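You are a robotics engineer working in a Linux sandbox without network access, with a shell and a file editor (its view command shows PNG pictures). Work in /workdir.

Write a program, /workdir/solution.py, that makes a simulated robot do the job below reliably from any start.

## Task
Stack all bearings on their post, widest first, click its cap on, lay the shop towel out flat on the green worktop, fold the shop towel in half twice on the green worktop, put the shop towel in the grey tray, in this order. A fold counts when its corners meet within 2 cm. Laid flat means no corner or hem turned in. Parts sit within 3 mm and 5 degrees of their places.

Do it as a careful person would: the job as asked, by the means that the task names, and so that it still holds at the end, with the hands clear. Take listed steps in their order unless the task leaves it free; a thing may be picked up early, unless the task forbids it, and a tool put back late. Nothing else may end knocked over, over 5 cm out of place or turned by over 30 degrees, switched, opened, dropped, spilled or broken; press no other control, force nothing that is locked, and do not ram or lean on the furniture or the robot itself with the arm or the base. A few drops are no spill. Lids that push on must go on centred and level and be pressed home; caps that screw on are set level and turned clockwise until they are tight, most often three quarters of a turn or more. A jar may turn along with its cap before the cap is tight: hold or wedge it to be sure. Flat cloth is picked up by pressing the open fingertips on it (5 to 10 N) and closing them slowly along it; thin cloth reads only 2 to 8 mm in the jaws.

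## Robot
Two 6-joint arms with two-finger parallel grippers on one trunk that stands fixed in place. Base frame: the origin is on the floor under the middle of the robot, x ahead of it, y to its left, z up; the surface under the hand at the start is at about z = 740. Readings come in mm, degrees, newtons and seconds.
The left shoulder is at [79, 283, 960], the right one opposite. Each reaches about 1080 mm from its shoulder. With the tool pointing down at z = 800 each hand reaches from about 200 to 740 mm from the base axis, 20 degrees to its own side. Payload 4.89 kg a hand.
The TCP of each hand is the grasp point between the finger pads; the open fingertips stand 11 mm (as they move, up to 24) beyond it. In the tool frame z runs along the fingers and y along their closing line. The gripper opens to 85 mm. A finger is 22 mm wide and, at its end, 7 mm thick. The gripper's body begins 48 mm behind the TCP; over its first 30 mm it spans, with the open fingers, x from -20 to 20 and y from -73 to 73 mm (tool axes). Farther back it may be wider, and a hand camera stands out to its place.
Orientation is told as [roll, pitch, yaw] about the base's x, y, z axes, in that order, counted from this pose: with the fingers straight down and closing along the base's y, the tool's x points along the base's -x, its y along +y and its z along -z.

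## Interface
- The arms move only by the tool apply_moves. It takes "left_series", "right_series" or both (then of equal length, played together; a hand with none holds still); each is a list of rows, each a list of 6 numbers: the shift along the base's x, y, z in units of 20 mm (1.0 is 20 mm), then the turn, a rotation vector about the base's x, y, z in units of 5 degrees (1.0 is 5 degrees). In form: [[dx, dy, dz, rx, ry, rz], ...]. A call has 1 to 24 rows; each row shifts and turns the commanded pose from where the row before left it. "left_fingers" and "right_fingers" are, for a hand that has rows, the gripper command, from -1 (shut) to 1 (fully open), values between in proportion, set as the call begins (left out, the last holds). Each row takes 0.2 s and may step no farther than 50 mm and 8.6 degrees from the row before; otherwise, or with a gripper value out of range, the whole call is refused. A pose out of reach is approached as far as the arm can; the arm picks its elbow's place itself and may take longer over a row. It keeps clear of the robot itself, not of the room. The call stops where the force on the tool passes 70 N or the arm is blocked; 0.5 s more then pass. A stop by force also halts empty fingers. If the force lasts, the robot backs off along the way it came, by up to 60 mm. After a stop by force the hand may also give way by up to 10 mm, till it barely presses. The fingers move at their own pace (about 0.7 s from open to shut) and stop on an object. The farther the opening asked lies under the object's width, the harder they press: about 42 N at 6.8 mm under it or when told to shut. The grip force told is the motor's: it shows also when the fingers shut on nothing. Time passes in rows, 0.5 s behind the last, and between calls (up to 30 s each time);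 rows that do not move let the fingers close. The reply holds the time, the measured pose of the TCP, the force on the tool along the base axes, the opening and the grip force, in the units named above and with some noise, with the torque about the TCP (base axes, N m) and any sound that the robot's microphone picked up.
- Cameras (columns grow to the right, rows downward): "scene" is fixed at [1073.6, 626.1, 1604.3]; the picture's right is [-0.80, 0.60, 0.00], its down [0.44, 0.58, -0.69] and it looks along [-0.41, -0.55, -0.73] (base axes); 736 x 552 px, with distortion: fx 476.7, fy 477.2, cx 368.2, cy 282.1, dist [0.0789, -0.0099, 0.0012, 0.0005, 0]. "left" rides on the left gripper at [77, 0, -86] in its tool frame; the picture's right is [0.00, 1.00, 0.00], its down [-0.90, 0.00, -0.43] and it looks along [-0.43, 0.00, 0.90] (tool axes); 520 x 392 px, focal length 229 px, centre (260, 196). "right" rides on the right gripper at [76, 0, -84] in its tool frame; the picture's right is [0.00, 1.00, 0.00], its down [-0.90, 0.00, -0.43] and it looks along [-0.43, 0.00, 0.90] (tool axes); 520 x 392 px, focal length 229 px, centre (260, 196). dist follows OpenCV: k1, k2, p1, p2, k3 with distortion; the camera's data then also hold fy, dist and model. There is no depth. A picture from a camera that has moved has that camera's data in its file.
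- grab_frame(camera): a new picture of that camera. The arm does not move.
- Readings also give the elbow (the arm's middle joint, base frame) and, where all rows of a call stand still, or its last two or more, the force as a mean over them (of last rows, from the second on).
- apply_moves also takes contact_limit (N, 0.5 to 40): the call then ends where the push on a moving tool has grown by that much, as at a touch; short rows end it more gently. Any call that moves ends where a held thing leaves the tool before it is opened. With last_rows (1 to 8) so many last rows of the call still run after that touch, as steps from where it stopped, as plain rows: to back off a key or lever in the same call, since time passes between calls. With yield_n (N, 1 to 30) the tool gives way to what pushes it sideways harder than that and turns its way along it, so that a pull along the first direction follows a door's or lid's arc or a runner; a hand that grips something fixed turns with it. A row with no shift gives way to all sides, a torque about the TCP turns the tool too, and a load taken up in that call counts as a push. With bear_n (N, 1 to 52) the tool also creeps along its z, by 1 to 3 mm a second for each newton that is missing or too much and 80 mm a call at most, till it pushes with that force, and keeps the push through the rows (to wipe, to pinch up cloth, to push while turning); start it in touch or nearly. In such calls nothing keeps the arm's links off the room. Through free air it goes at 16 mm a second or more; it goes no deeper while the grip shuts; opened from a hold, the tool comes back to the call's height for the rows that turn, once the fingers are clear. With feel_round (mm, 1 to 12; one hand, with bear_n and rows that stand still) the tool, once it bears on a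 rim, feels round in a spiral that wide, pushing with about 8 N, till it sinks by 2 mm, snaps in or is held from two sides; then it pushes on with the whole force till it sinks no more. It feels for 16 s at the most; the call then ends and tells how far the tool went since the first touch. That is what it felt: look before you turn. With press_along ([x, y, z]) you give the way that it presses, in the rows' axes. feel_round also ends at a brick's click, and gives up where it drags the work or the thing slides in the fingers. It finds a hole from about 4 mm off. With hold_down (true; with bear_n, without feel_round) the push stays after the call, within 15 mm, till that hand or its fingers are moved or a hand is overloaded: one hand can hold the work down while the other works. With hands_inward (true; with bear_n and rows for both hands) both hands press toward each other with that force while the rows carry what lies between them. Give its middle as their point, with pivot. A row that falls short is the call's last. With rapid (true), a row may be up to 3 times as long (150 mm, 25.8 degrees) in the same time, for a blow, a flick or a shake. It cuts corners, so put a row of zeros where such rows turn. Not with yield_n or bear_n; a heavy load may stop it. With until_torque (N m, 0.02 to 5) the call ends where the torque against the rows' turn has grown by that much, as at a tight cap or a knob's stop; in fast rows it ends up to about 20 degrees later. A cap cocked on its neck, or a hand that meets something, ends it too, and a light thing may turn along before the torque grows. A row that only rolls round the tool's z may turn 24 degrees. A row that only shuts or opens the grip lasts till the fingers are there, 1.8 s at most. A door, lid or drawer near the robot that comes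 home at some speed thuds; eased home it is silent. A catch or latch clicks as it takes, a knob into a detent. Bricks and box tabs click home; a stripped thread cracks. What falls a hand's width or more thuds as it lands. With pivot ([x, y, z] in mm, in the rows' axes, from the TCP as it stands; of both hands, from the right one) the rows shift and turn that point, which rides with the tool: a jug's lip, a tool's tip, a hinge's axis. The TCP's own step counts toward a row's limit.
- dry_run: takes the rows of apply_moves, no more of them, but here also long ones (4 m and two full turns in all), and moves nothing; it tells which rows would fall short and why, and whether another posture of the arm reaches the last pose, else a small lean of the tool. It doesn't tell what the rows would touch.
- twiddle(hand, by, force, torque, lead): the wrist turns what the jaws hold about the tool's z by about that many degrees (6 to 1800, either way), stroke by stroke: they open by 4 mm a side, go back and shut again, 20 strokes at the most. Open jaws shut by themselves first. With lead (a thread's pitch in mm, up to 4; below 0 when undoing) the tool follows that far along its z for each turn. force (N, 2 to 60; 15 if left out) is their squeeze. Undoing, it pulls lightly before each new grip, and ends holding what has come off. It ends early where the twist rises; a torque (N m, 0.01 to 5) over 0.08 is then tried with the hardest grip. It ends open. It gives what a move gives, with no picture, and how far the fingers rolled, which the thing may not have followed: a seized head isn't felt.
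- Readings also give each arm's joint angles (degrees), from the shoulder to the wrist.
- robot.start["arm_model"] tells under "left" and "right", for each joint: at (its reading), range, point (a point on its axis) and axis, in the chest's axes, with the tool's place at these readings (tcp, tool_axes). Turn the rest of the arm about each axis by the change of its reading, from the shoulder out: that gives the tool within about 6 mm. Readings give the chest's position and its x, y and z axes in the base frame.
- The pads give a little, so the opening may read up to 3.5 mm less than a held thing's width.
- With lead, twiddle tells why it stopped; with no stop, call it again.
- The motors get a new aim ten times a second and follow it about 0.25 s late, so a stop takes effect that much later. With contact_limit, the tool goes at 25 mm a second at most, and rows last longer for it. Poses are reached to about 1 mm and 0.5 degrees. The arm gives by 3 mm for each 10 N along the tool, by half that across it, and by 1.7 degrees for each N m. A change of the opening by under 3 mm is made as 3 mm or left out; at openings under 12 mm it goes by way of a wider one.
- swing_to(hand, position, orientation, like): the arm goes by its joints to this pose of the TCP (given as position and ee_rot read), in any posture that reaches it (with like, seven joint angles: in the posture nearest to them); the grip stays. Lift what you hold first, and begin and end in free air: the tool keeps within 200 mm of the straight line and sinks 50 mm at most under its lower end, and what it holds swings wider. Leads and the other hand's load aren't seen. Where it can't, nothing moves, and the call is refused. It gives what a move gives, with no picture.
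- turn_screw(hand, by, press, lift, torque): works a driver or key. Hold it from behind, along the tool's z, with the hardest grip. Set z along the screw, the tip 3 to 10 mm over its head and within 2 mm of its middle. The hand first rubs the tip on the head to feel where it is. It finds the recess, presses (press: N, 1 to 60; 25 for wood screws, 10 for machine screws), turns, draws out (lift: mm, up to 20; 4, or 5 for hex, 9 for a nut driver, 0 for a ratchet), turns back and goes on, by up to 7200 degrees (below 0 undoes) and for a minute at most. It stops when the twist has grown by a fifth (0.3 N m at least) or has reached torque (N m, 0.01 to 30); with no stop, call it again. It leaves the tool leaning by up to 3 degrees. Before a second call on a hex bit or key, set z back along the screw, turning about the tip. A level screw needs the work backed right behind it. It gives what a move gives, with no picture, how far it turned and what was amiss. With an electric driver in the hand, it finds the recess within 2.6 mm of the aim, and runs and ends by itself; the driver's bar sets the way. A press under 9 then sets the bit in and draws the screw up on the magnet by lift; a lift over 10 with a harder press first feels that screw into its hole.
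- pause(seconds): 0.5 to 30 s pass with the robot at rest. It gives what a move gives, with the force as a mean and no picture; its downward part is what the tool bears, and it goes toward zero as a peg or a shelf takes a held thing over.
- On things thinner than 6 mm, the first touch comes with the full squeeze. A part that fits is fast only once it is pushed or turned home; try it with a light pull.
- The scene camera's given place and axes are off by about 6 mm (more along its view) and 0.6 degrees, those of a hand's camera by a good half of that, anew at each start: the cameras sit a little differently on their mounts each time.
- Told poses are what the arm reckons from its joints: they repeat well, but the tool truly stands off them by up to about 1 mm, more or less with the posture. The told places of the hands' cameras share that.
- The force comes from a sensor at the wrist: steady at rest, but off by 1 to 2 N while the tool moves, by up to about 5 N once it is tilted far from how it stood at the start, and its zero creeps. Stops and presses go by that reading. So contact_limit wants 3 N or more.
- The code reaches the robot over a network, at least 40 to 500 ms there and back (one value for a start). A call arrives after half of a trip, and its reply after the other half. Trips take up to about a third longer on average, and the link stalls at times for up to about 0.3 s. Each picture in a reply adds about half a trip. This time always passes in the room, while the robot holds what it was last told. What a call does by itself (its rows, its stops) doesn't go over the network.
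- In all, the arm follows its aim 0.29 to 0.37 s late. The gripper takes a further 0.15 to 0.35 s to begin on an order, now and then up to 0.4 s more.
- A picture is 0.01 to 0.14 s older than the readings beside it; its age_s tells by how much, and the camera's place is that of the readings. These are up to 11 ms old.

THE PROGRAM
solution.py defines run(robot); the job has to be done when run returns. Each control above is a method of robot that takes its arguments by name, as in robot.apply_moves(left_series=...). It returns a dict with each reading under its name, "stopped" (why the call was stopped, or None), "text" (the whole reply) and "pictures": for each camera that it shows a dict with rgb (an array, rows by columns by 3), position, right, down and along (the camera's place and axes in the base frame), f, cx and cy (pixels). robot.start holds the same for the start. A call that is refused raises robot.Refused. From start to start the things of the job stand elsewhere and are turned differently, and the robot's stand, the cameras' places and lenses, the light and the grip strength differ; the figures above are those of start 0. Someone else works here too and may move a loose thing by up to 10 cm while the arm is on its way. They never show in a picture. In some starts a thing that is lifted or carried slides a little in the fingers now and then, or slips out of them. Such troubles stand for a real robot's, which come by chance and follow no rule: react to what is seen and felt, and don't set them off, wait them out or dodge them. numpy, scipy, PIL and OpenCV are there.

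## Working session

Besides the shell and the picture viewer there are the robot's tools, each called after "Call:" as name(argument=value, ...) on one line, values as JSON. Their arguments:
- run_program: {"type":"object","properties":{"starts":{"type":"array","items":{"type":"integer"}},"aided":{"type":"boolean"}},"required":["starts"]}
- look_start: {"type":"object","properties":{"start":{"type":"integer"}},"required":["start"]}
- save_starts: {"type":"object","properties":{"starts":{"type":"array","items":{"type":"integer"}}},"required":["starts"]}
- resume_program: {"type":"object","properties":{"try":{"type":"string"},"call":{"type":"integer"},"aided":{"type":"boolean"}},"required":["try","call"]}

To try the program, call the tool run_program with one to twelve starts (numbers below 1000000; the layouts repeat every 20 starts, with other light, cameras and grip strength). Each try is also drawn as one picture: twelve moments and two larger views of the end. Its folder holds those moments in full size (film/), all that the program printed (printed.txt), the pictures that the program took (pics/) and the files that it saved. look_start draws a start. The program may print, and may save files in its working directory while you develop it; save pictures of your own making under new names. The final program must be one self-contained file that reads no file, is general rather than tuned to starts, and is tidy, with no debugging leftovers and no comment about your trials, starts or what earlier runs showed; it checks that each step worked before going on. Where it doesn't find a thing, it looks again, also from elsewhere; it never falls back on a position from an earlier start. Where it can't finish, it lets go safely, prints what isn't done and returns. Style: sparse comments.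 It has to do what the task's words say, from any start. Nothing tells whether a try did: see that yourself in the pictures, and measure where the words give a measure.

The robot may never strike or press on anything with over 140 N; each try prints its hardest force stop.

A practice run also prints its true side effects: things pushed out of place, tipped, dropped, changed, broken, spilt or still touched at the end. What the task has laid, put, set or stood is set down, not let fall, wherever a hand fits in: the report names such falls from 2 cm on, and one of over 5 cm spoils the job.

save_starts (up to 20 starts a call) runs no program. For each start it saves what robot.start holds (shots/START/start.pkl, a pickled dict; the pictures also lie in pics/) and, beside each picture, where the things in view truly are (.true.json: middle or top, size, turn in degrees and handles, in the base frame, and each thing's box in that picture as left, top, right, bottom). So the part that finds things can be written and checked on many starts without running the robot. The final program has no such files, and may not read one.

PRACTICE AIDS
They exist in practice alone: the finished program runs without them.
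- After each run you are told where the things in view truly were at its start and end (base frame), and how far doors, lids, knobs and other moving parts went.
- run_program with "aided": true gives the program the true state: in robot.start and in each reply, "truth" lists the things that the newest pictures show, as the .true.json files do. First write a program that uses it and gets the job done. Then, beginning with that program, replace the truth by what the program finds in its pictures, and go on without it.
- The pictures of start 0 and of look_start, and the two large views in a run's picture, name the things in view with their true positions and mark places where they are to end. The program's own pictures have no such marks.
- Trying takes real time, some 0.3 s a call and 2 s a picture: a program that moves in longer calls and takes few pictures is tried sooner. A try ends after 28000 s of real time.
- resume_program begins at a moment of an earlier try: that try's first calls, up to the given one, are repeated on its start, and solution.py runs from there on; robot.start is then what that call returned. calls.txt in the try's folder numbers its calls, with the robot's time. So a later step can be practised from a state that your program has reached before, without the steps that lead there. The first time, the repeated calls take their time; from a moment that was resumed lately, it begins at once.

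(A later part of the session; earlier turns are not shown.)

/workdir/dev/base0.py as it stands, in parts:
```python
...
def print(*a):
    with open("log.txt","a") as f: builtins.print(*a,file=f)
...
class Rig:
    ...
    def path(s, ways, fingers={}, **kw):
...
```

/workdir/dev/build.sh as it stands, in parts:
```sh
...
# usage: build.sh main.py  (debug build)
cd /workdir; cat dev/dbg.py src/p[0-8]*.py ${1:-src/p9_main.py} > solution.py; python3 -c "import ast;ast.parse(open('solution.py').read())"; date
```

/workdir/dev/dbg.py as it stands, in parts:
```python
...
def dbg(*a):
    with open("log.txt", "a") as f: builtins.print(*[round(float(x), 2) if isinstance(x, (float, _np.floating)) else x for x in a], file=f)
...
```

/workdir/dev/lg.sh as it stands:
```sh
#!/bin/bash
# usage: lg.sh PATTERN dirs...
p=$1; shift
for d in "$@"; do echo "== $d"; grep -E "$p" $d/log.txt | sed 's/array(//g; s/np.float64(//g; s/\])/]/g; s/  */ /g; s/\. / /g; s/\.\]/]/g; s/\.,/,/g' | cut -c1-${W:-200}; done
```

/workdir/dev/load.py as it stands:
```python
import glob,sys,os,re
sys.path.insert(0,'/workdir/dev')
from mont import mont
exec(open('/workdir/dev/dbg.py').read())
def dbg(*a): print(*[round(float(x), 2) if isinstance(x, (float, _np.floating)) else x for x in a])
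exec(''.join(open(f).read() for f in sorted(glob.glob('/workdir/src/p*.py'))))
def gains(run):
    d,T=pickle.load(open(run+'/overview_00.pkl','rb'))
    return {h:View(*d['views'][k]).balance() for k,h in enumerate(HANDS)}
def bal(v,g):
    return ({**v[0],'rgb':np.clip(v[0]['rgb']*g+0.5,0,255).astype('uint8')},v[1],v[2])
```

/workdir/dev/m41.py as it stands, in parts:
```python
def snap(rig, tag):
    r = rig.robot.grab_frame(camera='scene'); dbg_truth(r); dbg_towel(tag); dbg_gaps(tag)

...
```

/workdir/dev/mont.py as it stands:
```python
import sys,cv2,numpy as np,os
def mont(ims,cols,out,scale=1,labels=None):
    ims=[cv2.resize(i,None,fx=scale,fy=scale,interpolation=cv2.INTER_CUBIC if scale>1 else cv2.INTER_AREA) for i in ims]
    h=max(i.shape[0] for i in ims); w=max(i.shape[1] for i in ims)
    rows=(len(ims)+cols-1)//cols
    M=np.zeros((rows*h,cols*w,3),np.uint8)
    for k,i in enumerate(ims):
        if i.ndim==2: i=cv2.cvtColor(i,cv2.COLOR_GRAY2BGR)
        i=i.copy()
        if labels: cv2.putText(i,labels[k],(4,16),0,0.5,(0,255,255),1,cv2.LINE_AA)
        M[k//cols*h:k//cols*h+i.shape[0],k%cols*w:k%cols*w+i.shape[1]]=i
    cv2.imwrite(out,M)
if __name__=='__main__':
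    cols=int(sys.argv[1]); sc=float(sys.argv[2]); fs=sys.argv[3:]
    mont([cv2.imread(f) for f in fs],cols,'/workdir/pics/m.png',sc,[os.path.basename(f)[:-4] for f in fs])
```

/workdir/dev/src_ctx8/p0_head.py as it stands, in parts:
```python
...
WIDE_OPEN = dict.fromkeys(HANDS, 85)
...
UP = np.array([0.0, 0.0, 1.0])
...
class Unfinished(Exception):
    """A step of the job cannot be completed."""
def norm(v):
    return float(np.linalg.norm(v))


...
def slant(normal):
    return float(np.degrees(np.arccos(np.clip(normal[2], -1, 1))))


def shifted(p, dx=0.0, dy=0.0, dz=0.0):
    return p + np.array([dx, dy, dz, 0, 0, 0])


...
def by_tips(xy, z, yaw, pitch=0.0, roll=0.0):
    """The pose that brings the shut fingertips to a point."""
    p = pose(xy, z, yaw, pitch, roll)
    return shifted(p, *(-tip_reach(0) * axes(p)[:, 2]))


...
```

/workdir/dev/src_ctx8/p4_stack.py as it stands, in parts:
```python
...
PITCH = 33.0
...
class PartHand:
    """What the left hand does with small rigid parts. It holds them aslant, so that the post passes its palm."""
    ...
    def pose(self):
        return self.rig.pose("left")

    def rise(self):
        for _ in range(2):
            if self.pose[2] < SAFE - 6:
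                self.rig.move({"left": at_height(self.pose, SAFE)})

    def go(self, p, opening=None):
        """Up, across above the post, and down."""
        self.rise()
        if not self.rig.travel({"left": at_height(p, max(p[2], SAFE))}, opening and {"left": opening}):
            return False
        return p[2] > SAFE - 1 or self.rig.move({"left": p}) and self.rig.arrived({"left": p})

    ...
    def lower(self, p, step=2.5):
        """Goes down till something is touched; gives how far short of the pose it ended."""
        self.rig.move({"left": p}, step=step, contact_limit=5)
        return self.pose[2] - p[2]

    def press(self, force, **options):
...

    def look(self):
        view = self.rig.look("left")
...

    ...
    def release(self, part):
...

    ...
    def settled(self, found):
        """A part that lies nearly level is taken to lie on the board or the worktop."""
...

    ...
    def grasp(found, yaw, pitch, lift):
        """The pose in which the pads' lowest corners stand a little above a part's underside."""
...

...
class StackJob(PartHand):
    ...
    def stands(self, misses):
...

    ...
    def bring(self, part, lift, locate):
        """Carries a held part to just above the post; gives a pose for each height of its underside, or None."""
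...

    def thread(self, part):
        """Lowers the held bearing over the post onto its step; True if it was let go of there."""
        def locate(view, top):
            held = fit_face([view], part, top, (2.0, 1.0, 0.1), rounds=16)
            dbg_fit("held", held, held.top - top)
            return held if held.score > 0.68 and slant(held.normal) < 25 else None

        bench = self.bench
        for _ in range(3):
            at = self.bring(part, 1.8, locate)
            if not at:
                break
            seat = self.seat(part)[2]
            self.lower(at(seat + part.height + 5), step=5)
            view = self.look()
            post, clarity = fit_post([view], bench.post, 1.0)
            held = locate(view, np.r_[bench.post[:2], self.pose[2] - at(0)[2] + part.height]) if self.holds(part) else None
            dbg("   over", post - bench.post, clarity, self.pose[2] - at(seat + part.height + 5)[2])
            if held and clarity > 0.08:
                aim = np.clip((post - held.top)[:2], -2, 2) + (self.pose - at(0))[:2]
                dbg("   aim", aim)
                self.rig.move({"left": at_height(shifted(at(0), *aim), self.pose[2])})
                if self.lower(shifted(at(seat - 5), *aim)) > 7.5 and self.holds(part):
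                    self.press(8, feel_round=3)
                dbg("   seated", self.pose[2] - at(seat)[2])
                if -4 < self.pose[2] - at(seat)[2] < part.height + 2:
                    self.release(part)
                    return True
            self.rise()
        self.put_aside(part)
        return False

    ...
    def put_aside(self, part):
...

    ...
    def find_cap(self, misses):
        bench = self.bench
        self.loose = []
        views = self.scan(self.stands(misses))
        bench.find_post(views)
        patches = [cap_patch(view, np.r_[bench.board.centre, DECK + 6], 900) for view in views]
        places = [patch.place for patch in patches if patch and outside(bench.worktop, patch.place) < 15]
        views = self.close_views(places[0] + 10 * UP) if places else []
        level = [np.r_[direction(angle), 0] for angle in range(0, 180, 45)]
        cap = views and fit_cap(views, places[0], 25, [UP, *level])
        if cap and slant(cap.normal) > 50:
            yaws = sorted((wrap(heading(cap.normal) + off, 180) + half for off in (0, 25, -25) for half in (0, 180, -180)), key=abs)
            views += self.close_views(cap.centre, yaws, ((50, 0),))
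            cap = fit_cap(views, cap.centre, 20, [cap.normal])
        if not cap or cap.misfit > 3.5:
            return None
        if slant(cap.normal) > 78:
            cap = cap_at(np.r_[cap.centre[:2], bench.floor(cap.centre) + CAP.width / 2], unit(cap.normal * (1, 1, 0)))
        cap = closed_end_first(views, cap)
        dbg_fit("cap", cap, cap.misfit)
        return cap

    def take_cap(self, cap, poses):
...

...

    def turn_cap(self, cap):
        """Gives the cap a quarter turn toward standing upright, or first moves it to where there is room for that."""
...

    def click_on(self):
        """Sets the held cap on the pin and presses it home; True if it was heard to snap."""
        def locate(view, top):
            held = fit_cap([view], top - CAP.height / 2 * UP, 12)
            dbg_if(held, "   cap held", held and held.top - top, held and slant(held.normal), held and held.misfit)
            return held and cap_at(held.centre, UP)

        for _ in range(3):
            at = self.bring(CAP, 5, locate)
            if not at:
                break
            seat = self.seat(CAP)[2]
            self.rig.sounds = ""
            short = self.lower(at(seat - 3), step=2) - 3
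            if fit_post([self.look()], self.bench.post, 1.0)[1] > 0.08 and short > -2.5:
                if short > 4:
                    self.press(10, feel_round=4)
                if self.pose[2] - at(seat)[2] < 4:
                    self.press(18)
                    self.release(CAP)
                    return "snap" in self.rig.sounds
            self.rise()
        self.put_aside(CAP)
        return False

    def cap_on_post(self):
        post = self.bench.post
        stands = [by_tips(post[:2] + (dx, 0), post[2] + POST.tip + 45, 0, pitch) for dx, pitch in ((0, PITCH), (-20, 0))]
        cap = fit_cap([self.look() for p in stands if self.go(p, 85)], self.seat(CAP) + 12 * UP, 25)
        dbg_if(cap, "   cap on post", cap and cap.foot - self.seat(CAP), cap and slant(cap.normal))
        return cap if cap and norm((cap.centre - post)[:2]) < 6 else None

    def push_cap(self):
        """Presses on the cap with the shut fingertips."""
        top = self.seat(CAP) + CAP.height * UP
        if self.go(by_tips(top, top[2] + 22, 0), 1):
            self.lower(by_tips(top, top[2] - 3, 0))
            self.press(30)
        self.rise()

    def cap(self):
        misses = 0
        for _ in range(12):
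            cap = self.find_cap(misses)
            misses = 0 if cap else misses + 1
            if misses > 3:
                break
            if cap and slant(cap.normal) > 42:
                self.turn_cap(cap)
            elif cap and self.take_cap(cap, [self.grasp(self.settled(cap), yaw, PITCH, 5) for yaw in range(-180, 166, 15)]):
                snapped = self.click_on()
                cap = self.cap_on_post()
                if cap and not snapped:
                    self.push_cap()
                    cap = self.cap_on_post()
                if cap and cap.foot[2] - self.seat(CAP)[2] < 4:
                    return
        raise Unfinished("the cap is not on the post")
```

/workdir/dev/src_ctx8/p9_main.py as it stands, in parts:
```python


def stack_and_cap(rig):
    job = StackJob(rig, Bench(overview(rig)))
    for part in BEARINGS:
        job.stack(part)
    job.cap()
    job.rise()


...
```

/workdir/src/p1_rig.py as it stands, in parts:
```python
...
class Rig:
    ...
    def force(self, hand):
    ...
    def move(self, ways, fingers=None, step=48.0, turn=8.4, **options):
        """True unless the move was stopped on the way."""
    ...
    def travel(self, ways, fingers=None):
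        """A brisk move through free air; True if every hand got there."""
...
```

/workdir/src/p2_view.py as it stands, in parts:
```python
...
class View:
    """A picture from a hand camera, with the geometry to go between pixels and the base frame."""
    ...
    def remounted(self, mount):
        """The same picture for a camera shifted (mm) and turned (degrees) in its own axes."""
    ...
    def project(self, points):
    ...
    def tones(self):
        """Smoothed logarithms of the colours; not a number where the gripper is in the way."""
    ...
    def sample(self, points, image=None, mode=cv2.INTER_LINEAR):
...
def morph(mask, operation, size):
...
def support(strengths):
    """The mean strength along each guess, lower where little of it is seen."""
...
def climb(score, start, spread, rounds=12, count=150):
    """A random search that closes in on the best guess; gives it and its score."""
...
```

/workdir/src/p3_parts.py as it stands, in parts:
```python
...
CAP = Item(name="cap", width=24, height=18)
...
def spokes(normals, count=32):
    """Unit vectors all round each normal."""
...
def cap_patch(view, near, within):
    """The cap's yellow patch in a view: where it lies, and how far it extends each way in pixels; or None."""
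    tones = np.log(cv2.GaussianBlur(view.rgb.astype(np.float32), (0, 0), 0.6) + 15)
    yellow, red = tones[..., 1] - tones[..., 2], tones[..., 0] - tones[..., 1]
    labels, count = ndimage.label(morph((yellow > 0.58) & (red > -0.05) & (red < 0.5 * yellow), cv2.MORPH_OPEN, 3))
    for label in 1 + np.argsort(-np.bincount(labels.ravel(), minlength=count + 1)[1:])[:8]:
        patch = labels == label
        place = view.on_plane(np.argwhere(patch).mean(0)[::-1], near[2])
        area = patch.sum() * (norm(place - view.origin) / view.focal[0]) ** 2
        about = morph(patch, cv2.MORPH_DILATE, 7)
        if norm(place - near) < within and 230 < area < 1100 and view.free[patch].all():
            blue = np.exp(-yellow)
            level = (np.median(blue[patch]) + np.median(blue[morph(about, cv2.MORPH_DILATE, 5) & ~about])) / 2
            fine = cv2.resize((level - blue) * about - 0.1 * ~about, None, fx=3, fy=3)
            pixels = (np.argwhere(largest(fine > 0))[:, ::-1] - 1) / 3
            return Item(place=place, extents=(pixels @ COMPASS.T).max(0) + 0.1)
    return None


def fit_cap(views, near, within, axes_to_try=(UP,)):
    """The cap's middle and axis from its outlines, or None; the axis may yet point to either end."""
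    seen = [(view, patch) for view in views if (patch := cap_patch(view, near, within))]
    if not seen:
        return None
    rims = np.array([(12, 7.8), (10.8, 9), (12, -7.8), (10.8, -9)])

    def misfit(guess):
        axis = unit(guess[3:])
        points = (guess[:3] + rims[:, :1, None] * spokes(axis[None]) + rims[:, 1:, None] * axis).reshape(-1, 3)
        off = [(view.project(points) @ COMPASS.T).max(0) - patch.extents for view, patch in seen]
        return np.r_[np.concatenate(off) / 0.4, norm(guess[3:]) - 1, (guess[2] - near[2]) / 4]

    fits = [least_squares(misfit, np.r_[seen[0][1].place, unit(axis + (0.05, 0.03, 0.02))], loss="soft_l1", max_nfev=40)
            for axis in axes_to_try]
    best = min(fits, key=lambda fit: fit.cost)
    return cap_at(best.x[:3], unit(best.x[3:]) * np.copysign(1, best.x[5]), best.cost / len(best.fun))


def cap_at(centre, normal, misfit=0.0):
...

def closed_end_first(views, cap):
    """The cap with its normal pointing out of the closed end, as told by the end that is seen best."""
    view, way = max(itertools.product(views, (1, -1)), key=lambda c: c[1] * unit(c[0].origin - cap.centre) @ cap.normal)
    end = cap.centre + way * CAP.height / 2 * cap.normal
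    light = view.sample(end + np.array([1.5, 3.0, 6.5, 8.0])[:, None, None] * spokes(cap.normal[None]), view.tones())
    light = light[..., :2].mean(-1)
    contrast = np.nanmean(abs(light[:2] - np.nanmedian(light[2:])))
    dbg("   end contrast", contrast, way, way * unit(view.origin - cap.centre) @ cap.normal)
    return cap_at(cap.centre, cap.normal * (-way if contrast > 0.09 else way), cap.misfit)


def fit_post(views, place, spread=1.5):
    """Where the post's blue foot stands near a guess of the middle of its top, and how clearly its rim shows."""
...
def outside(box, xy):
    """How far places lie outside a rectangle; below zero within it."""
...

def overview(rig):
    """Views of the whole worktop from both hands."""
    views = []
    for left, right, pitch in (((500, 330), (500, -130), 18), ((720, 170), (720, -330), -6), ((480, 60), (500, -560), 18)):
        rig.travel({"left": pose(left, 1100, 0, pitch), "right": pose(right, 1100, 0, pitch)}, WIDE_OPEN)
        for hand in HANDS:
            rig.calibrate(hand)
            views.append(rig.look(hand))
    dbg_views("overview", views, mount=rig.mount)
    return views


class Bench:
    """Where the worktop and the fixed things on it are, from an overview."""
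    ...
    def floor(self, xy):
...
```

```bash
cd /workdir; python3 - <<'E'
def sub(f,a,b,n=1):
    s=open(f).read(); assert s.count(a)>=1,(f,a); open(f,'w').write(s.replace(a,b) if n==0 else s.replace(a,b,n))
f='src/p3_parts.py'
sub(f,"morph((yellow > 0.58) & (red > -0.05) & (red < 0.5 * yellow), cv2.MORPH_OPEN, 3)","morph((yellow > 0.4) & (red > -0.05) & (red < 0.13 + 0.3 * yellow), cv2.MORPH_OPEN, 3)")
sub(f,'''def fit_cap(views, near, within, axes_to_try=(UP,)):
    """The cap's middle and axis from its outlines, or None; the axis may yet point to either end."""''','''def fit_cap(views, near, within, axes_to_try=(UP,), upright=False):
    """The cap's middle and axis from its outlines, or None; if it is known to be upright, so is its height."""''')
sub(f,'''        return np.r_[np.concatenate(off) / 0.4, norm(guess[3:]) - 1, (guess[2] - near[2]) / 4]
''','''        known = np.r_[guess[2] - near[2], 10 * axis[:2]] * ((20, 20, 20) if upright else (0.25, 0, 0))
        return np.r_[np.concatenate(off) / 0.4, norm(guess[3:]) - 1, known]
''')
E
cat > dev/t_cap5.py <<'E'
exec(open('/workdir/dev/load.py').read())
np.set_printoptions(precision=1)
for run in sorted(glob.glob('runs/02*')):
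    if not os.path.exists(run+'/overview_00.pkl') or not os.path.exists(run+'/look_10.pkl'): continue
    g=gains(run)['left']; E={True:[],False:[]}; miss=0
    for f in sorted(glob.glob(run+'/look_*.pkl')):
        d,T=pickle.load(open(f,'rb'))
        if 'keeper cap' not in T: continue
        v=View(*bal(d['views'][0],g)).remounted(d['mount']['left']); c=np.array(T['keeper cap']['centre'])
        px=v.project(c)
        if not(20<px[0]<500 and 20<px[1]<340) or not v.free[int(px[1]),int(px[0])] or T['keeper cap'].get('tilt',0)>15 or norm(c-v.origin)>190: continue
        cap=fit_cap([v],c+(2,-2,0),12,upright=True)
        if not cap: miss+=1; print('miss',f,v.opening,c,v.tool); continue
        E[abs(v.opening-24)<2].append(np.r_[cap.centre-c,slant(cap.normal),cap.misfit,T['keeper cap'].get('tilt',0)])
    for k in E:
        if E[k]: print(run,'held' if k else 'free',len(E[k]),np.mean(E[k],0),np.abs(E[k]).max(0))
E
python3 dev/t_cap5.py
```

```text
miss runs/028_start23/look_87.pkl 85.2 [690. 122. 759.] [659.6  97.9 820.4   0.3  33.2  -0. ]
runs/028_start23 held 5 [ 0.5 -0.2  0.  13.4  5.8  3.8] [ 1.2  0.5  0.  22.2  8.7  9. ]
runs/028_start23 free 10 [-0.3 -0.5  0.   0.3  0.6  0. ] [0.9 4.4 0.  1.8 1.9 0. ]
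runs/028_start25 held 2 [-0.1 -0.7  0.   0.   1.9  0. ] [0.3 0.7 0.  0.  2.5 0. ]
runs/028_start25 free 5 [-0.5 -0.3  0.   0.   0.3  0. ] [1.5 0.9 0.  0.1 0.4 0. ]
runs/028_start28 held 2 [ 0.3 -0.6  0.   0.1  2.1  7. ] [0.4 0.7 0.  0.1 3.4 7. ]
runs/028_start28 free 5 [-0.5 -0.6 -0.   0.3  0.6  0. ] [1.3 0.8 0.  1.2 0.8 0. ]
runs/028_start29 held 2 [ 2.1  1.3  0.  18.5  8.4  2.5] [ 2.2  2.3  0.  22.  10.2  3. ]
runs/028_start29 free 1 [ 0.8 -0.3  0.   0.   0.2  0. ] [0.8 0.3 0.  0.  0.2 0. ]
runs/028_start30 held 3 [ 0.5 -0.6  0.   1.   1.   6. ] [0.7 0.7 0.  1.5 1.8 6. ]
runs/028_start30 free 5 [-0.4 -0.7 -0.   0.2  0.4  0. ] [1.3 1.4 0.  0.6 0.6 0. ]
runs/028_start31 held 2 [0.1 1.7 0.  7.6 5.2 0. ] [ 0.2  2.2  0.  15.1  6.2  0. ]
runs/028_start31 free 5 [-0.8  0.6  0.   0.1  0.3  0. ] [2.8 1.1 0.  0.1 0.5 0. ]
runs/028_start32 held 9 [-1.2  0.1  0.   3.4  6.1  8. ] [ 2.   0.9  0.  15.1  8.9 10. ]
runs/028_start32 free 28 [-0.9 -0.1  0.   0.1  0.6  0. ] [2.  0.9 0.  0.3 1.2 0. ]
runs/028_start35 held 4 [-0.4 -0.1  0.  11.   5.6  5.2] [ 1.1  0.6  0.  22.7  7.7  9. ]
runs/028_start35 free 5 [-1.   0.2 -0.   0.5  0.5  0. ] [1.6 0.3 0.  2.1 0.7 0. ]
miss runs/028_start38/look_65.pkl 38.7 [377.  61. 749.] [438.1 174.4 776.5  -0.1  33.2   0. ]
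runs/028_start38 held 3 [ 0.2 -0.5  0.  11.7  6.3  4. ] [ 0.6  0.7  0.  22.7  9.6 12. ]
runs/028_start38 free 10 [-0.5 -0.   0.   0.7  1.2  0. ] [2.4 1.6 0.  6.4 7.  0. ]
runs/028_start39 held 2 [ 1.8 -0.   0.   0.1  1.9  8.5] [1.9 0.2 0.  0.1 2.5 9. ]
runs/028_start39 free 5 [ 0.3  0.2 -0.   0.5  0.6  0. ] [1.2 0.5 0.  2.1 0.8 0. ]
```

```bash
cd /workdir; cat > dev/t_cap6.py <<'E'
exec(open('/workdir/dev/load.py').read())
np.set_printoptions(precision=1)
def fit_lid(view, top):
    out = spokes(UP[None], 48)
    def score(guesses):
        rim = np.c_[guesses, np.full(len(guesses), top[2] - 1.2)][:, None] + CAP.width / 2 * out
        step = view.sample(rim - 0.7 * out, view.tones()) - view.sample(rim + 0.7 * out, view.tones())
        return support([np.clip(step[..., 1] - step[..., 2], 0, 0.3)])
    best, clarity = climb(score, top[:2], (2.5, 2.5), 8)
    return np.r_[best, top[2]], clarity
ims=[]
for run in sorted(glob.glob('runs/028*')):
    if not os.path.exists(run+'/overview_00.pkl') or not os.path.exists(run+'/look_10.pkl'): continue
    g=gains(run)['left']; 
    for f in sorted(glob.glob(run+'/look_*.pkl')):
        d,T=pickle.load(open(f,'rb'))
        if 'keeper cap' not in T: continue
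        v=View(*bal(d['views'][0],g)).remounted(d['mount']['left']); c=np.array(T['keeper cap']['centre'])
        if abs(v.opening-24)>2 or norm(c-v.tool[:3])>40 or v.tool[2]<905: continue
        above=PartHand.grasp(Item(part=CAP,foot=np.zeros(3),normal=UP),0,PITCH,5)
        top=v.tool[:3]-above[:3]+18*UP
        p,cl=fit_lid(v,top)
        print(f[9:],'fit-nom',p-top,'true-nom',c+9*UP-top,'err',(p-c)[:2],'tilt',T['keeper cap'].get('tilt'),round(cl,2), 'empty',round(fit_lid(v,top+(40,0,0))[1],2))
E
python3 dev/t_cap6.py
```

```text
start23/look_103.pkl fit-nom [-0.1 -0.   0. ] true-nom [-0.3  0.1  2.3] err [ 0.1 -0.1] tilt 9 0.3 empty 0.03
start23/look_105.pkl fit-nom [-0.4  0.   0. ] true-nom [-0.1 -0.5  1.8] err [-0.3  0.5] tilt 0 0.28 empty 0.04
start23/look_106.pkl fit-nom [-0.3  0.3  0. ] true-nom [0.3 0.7 1.9] err [-0.6 -0.4] tilt 1 0.28 empty 0.05
start23/look_107.pkl fit-nom [-0.5  0.   0. ] true-nom [-0.7  0.1  1.9] err [ 0.1 -0.1] tilt 0 0.28 empty 0.04
start23/look_76.pkl fit-nom [-2.1  0.3  0. ] true-nom [-1.7  0.6 -1.9] err [-0.5 -0.3] tilt 18 0.26 empty 0.04
start23/look_78.pkl fit-nom [-1.9  0.8  0. ] true-nom [-1.6  0.3 -1.7] err [-0.3  0.5] tilt 17 0.27 empty 0.03
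start23/look_80.pkl fit-nom [-1.7  0.3  0. ] true-nom [-1.4  0.6 -1.2] err [-0.3 -0.3] tilt 16 0.27 empty 0.04
start25/look_95.pkl fit-nom [ 0.1 -0.3  0. ] true-nom [0.3 0.3 0.1] err [-0.3 -0.6] tilt 0 0.27 empty 0.04
start28/look_83.pkl fit-nom [ 0.5 -0.3  0. ] true-nom [-0.1  0.1  1.4] err [ 0.5 -0.4] tilt 7 0.28 empty 0.02
start29/look_81.pkl fit-nom [1.7 0.1 0. ] true-nom [ 1.1  0.  -1.2] err [0.5 0.1] tilt 3 0.29 empty 0.04
start30/look_95.pkl fit-nom [ 0.6 -0.6  0. ] true-nom [-0.6  0.2  2.2] err [ 1.1 -0.8] tilt 6 0.3 empty 0.02
start30/look_96.pkl fit-nom [ 0.3 -1.2  0. ] true-nom [-0.9 -0.7  1.7] err [ 1.2 -0.5] tilt 6 0.3 empty 0.02
start31/look_83.pkl fit-nom [-0.3  0.5  0. ] true-nom [-0.3 -0.6  0.1] err [-0.   1.1] tilt 0 0.27 empty 0.02
start32/look_108.pkl fit-nom [ 0.1 -0.   0. ] true-nom [1.1 0.5 2.7] err [-1.  -0.5] tilt 7 0.24 empty 0.04
start32/look_117.pkl fit-nom [-1.2 -0.2  0. ] true-nom [0.6 0.5 1.1] err [-1.9 -0.7] tilt 7 0.25 empty 0.04
start32/look_126.pkl fit-nom [-0.7  0.   0. ] true-nom [0.2 0.3 1.9] err [-0.9 -0.3] tilt 8 0.24 empty 0.04
start32/look_140.pkl fit-nom [-1.2  0.4  0. ] true-nom [-0.2  0.3  1.4] err [-1.   0.1] tilt 8 0.25 empty 0.04
start32/look_149.pkl fit-nom [-0.7  0.1  0. ] true-nom [ 0.1 -0.2  1.9] err [-0.8  0.3] tilt 8 0.25 empty 0.04
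start32/look_158.pkl fit-nom [-1.   0.1  0. ] true-nom [0.4 0.5 0.9] err [-1.4 -0.4] tilt 10 0.25 empty 0.04
start32/look_167.pkl fit-nom [-2.7  0.2  0. ] true-nom [-0.9  0.   1.6] err [-1.8  0.2] tilt 9 0.25 empty 0.04
start32/look_90.pkl fit-nom [-0.3  0.1  0. ] true-nom [ 1.3 -0.2  2. ] err [-1.6  0.3] tilt 7 0.25 empty 0.04
start32/look_99.pkl fit-nom [-0.5  0.1  0. ] true-nom [0.8 0.3 1.7] err [-1.3 -0.2] tilt 8 0.25 empty 0.04
start35/look_102.pkl fit-nom [0.6 0.2 0. ] true-nom [1.5 0.5 1.2] err [-0.9 -0.3] tilt 9 0.28 empty 0.03
start35/look_104.pkl fit-nom [0.4 0.2 0. ] true-nom [0.6 0.1 1.5] err [-0.2  0.1] tilt 1 0.28 empty 0.24
start35/look_93.pkl fit-nom [ 3.2 -0.   0. ] true-nom [ 4.   0.  -0.8] err [-0.8 -0. ] tilt 2 0.22 empty 0.03
start38/look_76.pkl fit-nom [-2.   0.2  0. ] true-nom [-1.3 -0.3 -0.5] err [-0.8  0.5] tilt 12 0.23 empty 0.03
start38/look_85.pkl fit-nom [-0.3  0.   0. ] true-nom [0.1 0.4 0.3] err [-0.5 -0.4] tilt 0 0.26 empty 0.03
start39/look_90.pkl fit-nom [-0.9  0.1  0. ] true-nom [-2.7  0.1  0.9] err [1.7 0. ] tilt 9 0.28 empty 0.02
```

```bash
cd /workdir; python3 - <<'E'
def sub(f,a,b,n=1):
    s=open(f).read(); assert s.count(a)>=1,(f,a); open(f,'w').write(s.replace(a,b) if n==0 else s.replace(a,b,n))
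f='src/p3_parts.py'
sub(f,'''def closed_end_first(''','''def held_cap(view, top):
    """The upright cap between the fingers, from the rim of its top near a guess; or None."""
    out = spokes(UP[None], 48)

    def score(guesses):
        rim = np.c_[guesses, np.full(len(guesses), top[2] - 1.2)][:, None] + CAP.width / 2 * out
        step = view.sample(rim - 0.7 * out, view.tones()) - view.sample(rim + 0.7 * out, view.tones())
        return support([np.clip(step[..., 1] - step[..., 2], 0, 0.3)])

    best, clarity = climb(score, top[:2], (2.5, 2.5), 8)
    dbg("   cap held", best - top[:2], clarity)
    return cap_at(np.r_[best, top[2] - CAP.height / 2], UP) if clarity > 0.12 else None


def closed_end_first(''')
sub(f,'''def overview(rig):
    """Views of the whole worktop from both hands."""''','''def overview(rig, shift=0.0):
    """Views of the whole worktop from both hands."""''')
sub(f,'''        rig.travel({"left": pose(left, 1100, 0, pitch), "right": pose(right, 1100, 0, pitch)}, WIDE_OPEN)''',
'''        stands = {"left": pose(left, 1100, 0, pitch), "right": pose(right, 1100, 0, pitch)}
        rig.travel({hand: shifted(p, -abs(shift), shift, -abs(shift)) for hand, p in stands.items()}, WIDE_OPEN)''')
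open(f,'a').write('''

def find_bench(rig):
    """Looks the worktop over, from other places if need be."""
    for shift in (0, 50):
        try:
            return Bench(overview(rig, shift))
        except Unfinished:
            continue
    return Bench(overview(rig, -70))
''')
f='src/p4_stack.py'
sub(f,'''        if slant(cap.normal) > 78:
''','''        if slant(cap.normal) < 42 and abs(outside(bench.board, cap.centre)) > 16:
            cap = fit_cap(views, np.r_[cap.centre[:2], bench.floor(cap.centre) + CAP.height / 2], 20, upright=True) or cap
        if slant(cap.normal) > 78:
''')
s=open(f).read()
a=s.index('    def click_on(self):'); b=s.index('    def cap_on_post(self):')
s=s[:a]+'''    def click_on(self):
        """Sets the held cap on the pin and presses it home; True if it was heard to snap."""
        rig, seat = self.rig, self.seat(CAP)[2]
        for _ in range(3):
            at = self.bring(CAP, 5, held_cap)
            if not at:
                break
            rig.sounds, unloaded = "", rig.force("left")[2]
            short = self.lower(at(seat - 4), step=2) - 4
            on_pin = fit_post([self.look()], self.bench.post, 1.0)[1] > 0.08 and short > -3.5
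            if on_pin and short > 4 and "snap" not in rig.sounds:
                self.press(10, feel_round=4)
            if "snap" in rig.sounds or on_pin and self.pose[2] - at(seat)[2] < 4 or not self.comes_off(unloaded):
                self.press(18)
                self.release(CAP)
                return "snap" in rig.sounds
        self.put_aside(CAP)
        return False

'''+s[b:]
open(f,'w').write(s)
sub(f,'''    def thread(self, part):''','''    def comes_off(self, unloaded):
        """Lifts the held part off the post; if the post comes along, sets that down again instead."""
        start = self.pose
        self.rig.move({"left": [shifted(start, dz=10)] * 4}, step=3)
        if self.rig.force("left")[2] < unloaded - 6:
            self.rig.move({"left": start}, step=3)
            return False
        self.rise()
        return True

    def thread(self, part):''')
sub(f,'''            seat = self.seat(part)[2]
            self.lower(at(seat + part.height + 5), step=5)''','''            seat, unloaded = self.seat(part)[2], self.rig.force("left")[2]
            self.lower(at(seat + part.height + 5), step=5)''')
sub(f,'''                if -4 < self.pose[2] - at(seat)[2] < part.height + 2:
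                    self.release(part)
                    return True
            self.rise()
''','''            seated = held and clarity > 0.08 and -4 < self.pose[2] - at(seat)[2] < part.height + 2
            if seated or not self.comes_off(unloaded):
                self.release(part)
                return True
''')
sub(f,'''                snapped = self.click_on()
''','''                if slant(cap.normal) > 0:
                    self.put_aside(CAP)
                    continue
                snapped = self.click_on()
''')
sub('src/p9_main.py','Bench(overview(rig))','find_bench(rig)',0)
sub('dev/m50.py','Bench(overview(rig))','find_bench(rig)',0)
E
sed -n '/def cap(self)/,$p' src/p4_stack.py
```

```text
    def cap(self):
        misses = 0
        for _ in range(12):
            cap = self.find_cap(misses)
            misses = 0 if cap else misses + 1
            if misses > 3:
                break
            if cap and slant(cap.normal) > 42:
                self.turn_cap(cap)
            elif cap and self.take_cap(cap, [self.grasp(self.settled(cap), yaw, PITCH, 5) for yaw in range(-180, 166, 15)]):
                if slant(cap.normal) > 0:
                    self.put_aside(CAP)
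                    continue
                snapped = self.click_on()
                cap = self.cap_on_post()
                if cap and not snapped:
                    self.push_cap()
                    cap = self.cap_on_post()
                if cap and cap.foot[2] - self.seat(CAP)[2] < 4:
                    return
        raise Unfinished("the cap is not on the post")
```

```bash
cd /workdir; ls runs | grep -E "^02[01]"; W=190 dev/lg.sh "GAPS|^fold|TRUE (before|pinched)|tips|ends|slide" runs/021_start{3,7,8,15,16}
```

```text
020_start16
021_start0
021_start12
021_start15
021_start16
021_start18
021_start3
021_start7
021_start8
== runs/021_start3
== runs/021_start7
== runs/021_start8
fold 1 0.0 [(137, 20), (47, 20)]
 TRUE before [[819, 36, 750], [823, -341, 758], [434, -355, 753], [433, 27, 752]] 0.99 758.0
 TRUE pinched [[806, 16, 771], [814, -327, 769], [449, -353, 754], [445, 26, 752]] 0.98 771.0
 tips [807 14.3 749.6] [ 814.7 -325.8 749 ] 2.1 1.6 [ 0.3 -0.6 -0.7]
GAPS fold1 [ 8 11 376 383 387 394] 0.51
 ends ([433.3, 33.6], [429.1, 37.9], [434.1, 40 ], 11) ([ 444.8, -355.6], [ 446.9, -359.5], [ 448.9, -358.5], 2)
slide [ 535.9 -156.7] [ 595.9 -171.7] [ 625 -101] 88.17 6.91
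GAPS slid [ 9 11 375 382 385 392] 0.5
fold 2 0.0 [(-45, 20), (43, 20)]
 TRUE before [[427, -194, 749], [812, -201, 745], [819, -206, 746], [437, -197, 751]] 0.5 754.0
 TRUE pinched [[438, -189, 748], [806, -183, 763], [811, -180, 765], [447, -192, 751]] 0.5 765.0
 tips [813.9 -30.2 748.8] [ 806.6 -181.7 750.3] 2.9 3.1 [-0.3 -3.7 0.4]
GAPS fold2 [11 12 15 21 22 25] 0.25
 ends ([443.4, 1.6], [439.9, 3.6], [437.6, 0.6], 11) ([ 429.4, -198 ], [ 420.9, -196.6], [ 417.7, -199.5], 14)
 TRUE pinched [[439, -188, 743], [443, -178, 754], [449, -192, 755], [446, -196, 743]] 0.24 776.0
GAPS pinched [11 13 15 15 16 21] 0.24
GAPS leg [11 12 16 16 16 21] 0.23
GAPS leg [12 14 16 20 21 22] 0.21
GAPS leg [ 7 21 23 23 23 27] 0.22
GAPS leg [ 4 21 24 25 27 28] 0.24
GAPS tray [ 4 21 24 25 27 28] 0.26
== runs/021_start15
slide [ 640.2 -188.4] [ 625 -181.3] [ 625 -181.3] 0.88 55.47
fold 1 0.0 [(-42, 20), (49, 20)]
 TRUE before [[841, -371, 748], [820, 18, 741], [426, -10, 741], [463, -399, 749]] 0.99 753.0
 TRUE pinched [[831, -357, 773], [808, 6, 749], [441, -6, 741], [472, -393, 750]] 0.98 773.0
 tips [808 6.3 749.5] [ 830.5 -356.9 749.8] 2.3 2.0 [ 1.8 -11.4 -1.1]
GAPS fold1 [ 24 25 376 381 387 391] 0.51
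 ends ([439.5, 2.6], [434.8, 2.2], [433.5, 6.1], 7) ([ 465.9, -397.2], [ 464.2, -401.5], [ 462.1, -400.6], 5)
slide [ 548.3 -195.5] [ 548.3 -195.5] [ 625 -230.3] 86.07 176.52
GAPS slid [ 23 25 377 380 389 390] 0.51
fold 2 0.0 None
fold 2 2.0 None
fold 2 4.0 None
fold 2 6.0 None
== runs/021_start16
fold 1 0.0 [(135, 20), (45, 20)]
 TRUE before [[822, -246, 758], [436, -265, 741], [431, 131, 741], [821, 124, 754]] 0.99 758.0
 TRUE pinched [[810, -231, 773], [457, -268, 741], [447, 129, 741], [822, 99, 766]] 0.97 773.0
 tips [811.1 109.5 749.4] [ 815.7 -224.7 748.8] 2.5 2.1 [-0.3 -0.9 -0.2]
GAPS fold1 [ 10 17 377 386 387 396] 0.51
 ends ([436.3, 130.6], [426.3, 137.2], [425.1, 143.1], 15) ([ 456.5, -262 ], [ 444.5, -262.1], [ 445.2, -254.2], 8)
slide [538.9 -57.4] [598.9 -57.4] [625 -45.3] 87.14 4.82
GAPS slid [ 9 17 377 385 386 394] 0.5
fold 2 0.0 [(-47, 20), (42, 20)]
 TRUE before [[818, -156, 741], [827, -141, 741], [433, -138, 741], [441, -143, 741]] 0.5 757.0
 TRUE pinched [[807, -134, 749], [827, -127, 748], [443, -132, 741], [452, -137, 741]] 0.49 772.0
 tips [816.9 17.8 748.9] [ 812.1 -129.2 748.8] 2.9 2.5 [-0.1 -5.3 -0.5]
slide [639.6 -49.2] [625 -45.3] [625 -45.3] 2.14 0.76
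GAPS slid [ 12 20 371 379 382 390] 0.5
fold 2 2.0 [(-46, 20), (44, 20)]
 TRUE before [[816, -143, 741], [822, -125, 741], [432, -134, 741], [443, -138, 741]] 0.5 757.0
 TRUE pinched [[804, -121, 755], [818, -107, 747], [444, -133, 741], [456, -139, 741]] 0.48 774.0
 tips [808.9 21.6 749.8] [ 805.9 -118.3 748.3] 3.2 4.0 [-0.4 -3.9 -0.7]
GAPS fold2 [13 17 26 32 33 41] 0.26
 ends ([430.7, 47.9], [423.7, 50 ], [436.7, 28.3], 14) ([ 439 , -132.3], [ 431.9, -140 ], [ 438.3, -122.1], 10)
 TRUE pinched [[442, -129, 760], [468, -101, 758], [450, -133, 741], [465, -138, 741]] 0.24 779.0
GAPS pinched [16 21 31 38 40 41] 0.24
GAPS leg [14 21 30 39 42 43] 0.21
GAPS leg [15 21 30 40 43 44] 0.22
GAPS leg [12 20 28 37 42 42] 0.21
GAPS leg [ 9 21 26 34 39 44] 0.24
GAPS tray [ 9 21 26 34 39 44] 0.26
```

```bash
cd /workdir; python3 - <<'E'
f='src/p4_stack.py'; s=open(f).read()
a=s.index('    def push_cap(self):')
s=s[:a]+'''    def push_cap(self):
        """Presses on the cap with the shut fingertips till it is heard to snap or seen to be home."""
        top = self.seat(CAP) + CAP.height * UP
        for force in (25, 35, 45):
            if self.go(by_tips(top, top[2] + 22, 0), 1):
                self.lower(by_tips(top, top[2] - 3, 0))
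                self.press(force)
            cap = self.cap_on_post()
            if not cap or "snap" in self.rig.sounds or cap.foot[2] - self.seat(CAP)[2] < 4:
                return bool(cap)
        raise Unfinished("the cap does not click on")

    def cap(self):
        misses = 0
        for _ in range(12):
            cap = self.find_cap(misses)
            misses = 0 if cap else misses + 1
            if misses > 3:
                break
            if cap and slant(cap.normal) > 42:
                self.turn_cap(cap)
            elif cap and self.take_cap(cap, [self.grasp(self.settled(cap), yaw, PITCH, 5) for yaw in range(-180, 166, 15)]):
                if slant(cap.normal) > 0:
                    self.put_aside(CAP)
                    continue
                snapped = self.click_on()
                if self.cap_on_post() and (snapped or self.push_cap()):
                    return
        raise Unfinished("the cap is not on the post")
'''
open(f,'w').write(s)
E
W=150 dev/lg.sh "^survey [0-9]|^spread|^smooth|taut|FLAT|TRUE survey" runs/028_start{31,38}
```

```text
== runs/028_start31
 TRUE survey [[562, -148, 742], [504, -203, 744], [621, -238, 745], [749, -35, 741]] 0.29 808.0
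survey 0 390.9 0.28 0.74 [ 71 284 200 253] [24.5 18.5 30.7 2.5] [ 634.8 -166 ] 10.78 49.93
spread [([739, -48], 1, 1.0), ([ 705, -206], None, 0.04)] [12 12] False
 taut 244.4 ['left', 'right']
 TRUE survey [[433, 51, 741], [429, -217, 743], [714, -252, 741], [813, 50, 741]] 0.77 777.0
survey 1 432.3 0.77 0.92 [333 399 323 377] [15.5 3.8 15.4 14 ] [ 629.6 -106.4] 0.67 38.8
spread [([446, 40], 0, 1.0), ([ 455, -259], 1, 0.56)] [ 85 -106] True
 taut 300.6 ['left', 'right']
 TRUE survey [[822, 72, 747], [836, -218, 742], [473, -243, 743], [442, 59, 759]] 0.79 763.0
survey 2 473.4 0.78 0.91 [313 397 323 382] [ 9.7 12.8 9.2 0 ] [632.5 -92.8] 1.84 49.24
spread [([808, 63], 0, 0.9), ([ 731, -224], None, 0.02)] [15 15] False
 taut 288.41 ['left', 'right']
 TRUE survey [[836, 65, 745], [811, -275, 741], [570, -269, 741], [477, -65, 759]] 0.72 792.0
survey 3 508.0 0.73 0.88 [316 395 328 313] [ 5.1 15.9 4 0 ] [ 696 -146.6] 16.74 -29.91
spread [([828, 52], 0, 1.0), ([503, -64], None, 0.09)] [177 32] True
 taut 336.91 ['left', 'right']
 TRUE survey [[825, 102, 741], [434, 72, 744], [456, -312, 741], [834, -270, 757]] 0.98 765.0
survey 4 551.2 0.97 0.97 [394 393 398 396] [ 4.2 2.8 6.7 18.4] [ 638.7 -105.7] 3.69 -1.74
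smooth [825.9 108 ] 6.66 left 0 60
smooth [ 851.3 -288.9] 18.42 right 0 60
 TRUE survey [[862, 70, 741], [471, 41, 744], [492, -316, 742], [879, -313, 741]] 0.97 758.0
survey 5 592.4 0.96 0.96 [364 392 397 397] [ 0 3.1 4.6 13.9] [ 676.5 -138.4] 4.4 -30.7
spread [([846, 56], 0, 1.0), ([483, 32], 1, 1.0)] [184 -6] True
 taut 0.0 ['right']
 TRUE survey [[551, 25, 741], [810, -78, 751], [492, -115, 743], [449, -132, 741]] 0.38 780.0
survey 6 634.7 0.38 0.65 [133 422 186 422] [ 6.7 5.6 inf 34 ] [581.9 -66.2] 11.89 102.6
spread [([552, 2], None, 0.21), ([ 373, -105], 1, 0.8)] [111 -66] True
 taut 359.4 ['left', 'right']
 TRUE survey [[789, 84, 766], [469, -4, 750], [557, -327, 775], [743, -250, 754]] 0.81 782.0
survey 7 679.3 0.81 0.87 [355 363 379 298] [ 0 11.1 0 5.9] [ 680.8 -137.3] 13.99 -27.68
spread [([ 530, -190], None, -0.01), ([ 811, -293], 1, 0.6)] [ 40 -196] True
 taut 316.6 ['left', 'right']
 cloth = spreader.flatten(7); dbg('FLAT', rig.state['clock'], time.time())
== runs/028_start38
 TRUE survey [[473, -200, 741], [391, -275, 743], [514, -350, 750], [615, -136, 741]] 0.25 815.0
survey 0 453.9 0.25 0.74 [ 93 227 195 185] [0 0 7.7 6.3] [ 507.4 -248.1] -0.55 -7.08
spread [([ 606, -151], 1, 1.0), ([ 530, -337], None, 0.08)] [22 22] False
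 taut 301.5 ['left', 'right']
 TRUE survey [[444, -23, 741], [481, -283, 743], [794, -325, 750], [811, 24, 741]] 0.78 781.0
survey 1 495.4 0.77 0.9 [324 388 349 343] [ 2.6 4.1 13.3 13.2] [ 658.4 -167.2] 7.99 8.28
spread [([810, 5], 1, 0.6), ([459, -35], 0, 1.0)] [197 -6] True
 taut 337.26 ['left', 'right']
 TRUE survey [[819, -317, 757], [433, -305, 741], [455, 88, 750], [818, 39, 765]] 0.98 765.0
survey 2 536.3 0.97 0.95 [401 389 395 398] [ 3.6 0.8 20.6 5.4] [ 637.3 -114.1] -2.58 -22.49
spread [([467, 82], 1, 0.98), ([ 448, -289], 0, 0.9)] [ 94 -88] True
 taut 355.7 ['left', 'right']
 TRUE survey [[428, -331, 741], [810, -325, 749], [832, 50, 745], [450, 49, 742]] 0.99 752.0
survey 3 577.6 0.97 0.97 [399 393 392 396] [ 6.7 14.7 1 13.7] [ 631.9 -140.8] -1.48 13.35
smooth [ 428.6 -336.2] 6.72 right 0 60
smooth [442.8 62.4] 14.71 left 0 60
smooth [835.7 51 ] 1.02 left 0 60
smooth [ 824.6 -341 ] 13.74 right 0 60
 TRUE survey [[409, -309, 741], [798, -311, 751], [811, 72, 748], [431, 70, 741]] 0.99 753.0
survey 4 637.3 0.98 0.98 [394 396 398 393] [ 6 17.1 1.8 7 ] [ 612.8 -117.8] -1.18 -7.75
 TRUE survey [[409, -309, 741], [798, -311, 751], [811, 72, 748], [431, 70, 741]] 0.99 753.0
survey 5 644.2 0.98 0.98 [394 394 397 394] [ 6 14.3 1.2 6.6] [ 613 -117.6] -1.22 -7.75
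spread [([ 427, -294], 0, 0.83), ([ 788, -301], 1, 0.81)] [ 1 -178] True
 taut 0.0 ['right']
 TRUE survey [[519, -125, 741], [800, -140, 767], [459, -166, 747], [518, -247, 742]] 0.33 774.0
survey 6 692.5 0.32 0.59 [208 337 200 464] [41.1 0 inf inf] [ 596.2 -118.7] 16.62 100.22
spread [([ 475, -231], None, 0.0), ([ 805, -135], 1, 0.6)] [ -84 -106] True
 taut 371.7 ['left', 'right']
 TRUE survey [[548, -133, 742], [835, -281, 758], [686, -65, 741], [780, 34, 773]] 0.48 786.0
survey 7 738.4 0.48 0.61 [416 302 465 316] [ inf inf 29.3 33.2] [707.3 -91.3] -5.43 115.67
spread [([ 567, -132], 0, 1.0), ([ 820, -290], 1, 0.6)] [ 48 -58] True
 taut 293.91 ['left', 'right']
 TRUE survey [[785, 20, 746], [825, -315, 757], [583, -357, 741], [460, -35, 753]] 0.73 780.0
survey 8 778.4 0.74 0.89 [357 355 341 314] [29.2 8.4 4.2 0 ] [ 656.7 -174.9] 8.51 14.69
spread [([799, 14], 1, 0.58), ([ 739, -304], None, -0.0)] [11 11] False
 taut 322.2 ['left', 'right']
 cloth = spreader.flatten(7); dbg('FLAT', rig.state['clock'], time.time())
```

```bash
cd /workdir; python3 dev/mont.py 6 0.45 runs/028_start31/cloth_*.jpg; python3 -c "
import cv2; print(cv2.imread('pics/m.png').shape)"
```

```text
(762, 3462, 3)
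```

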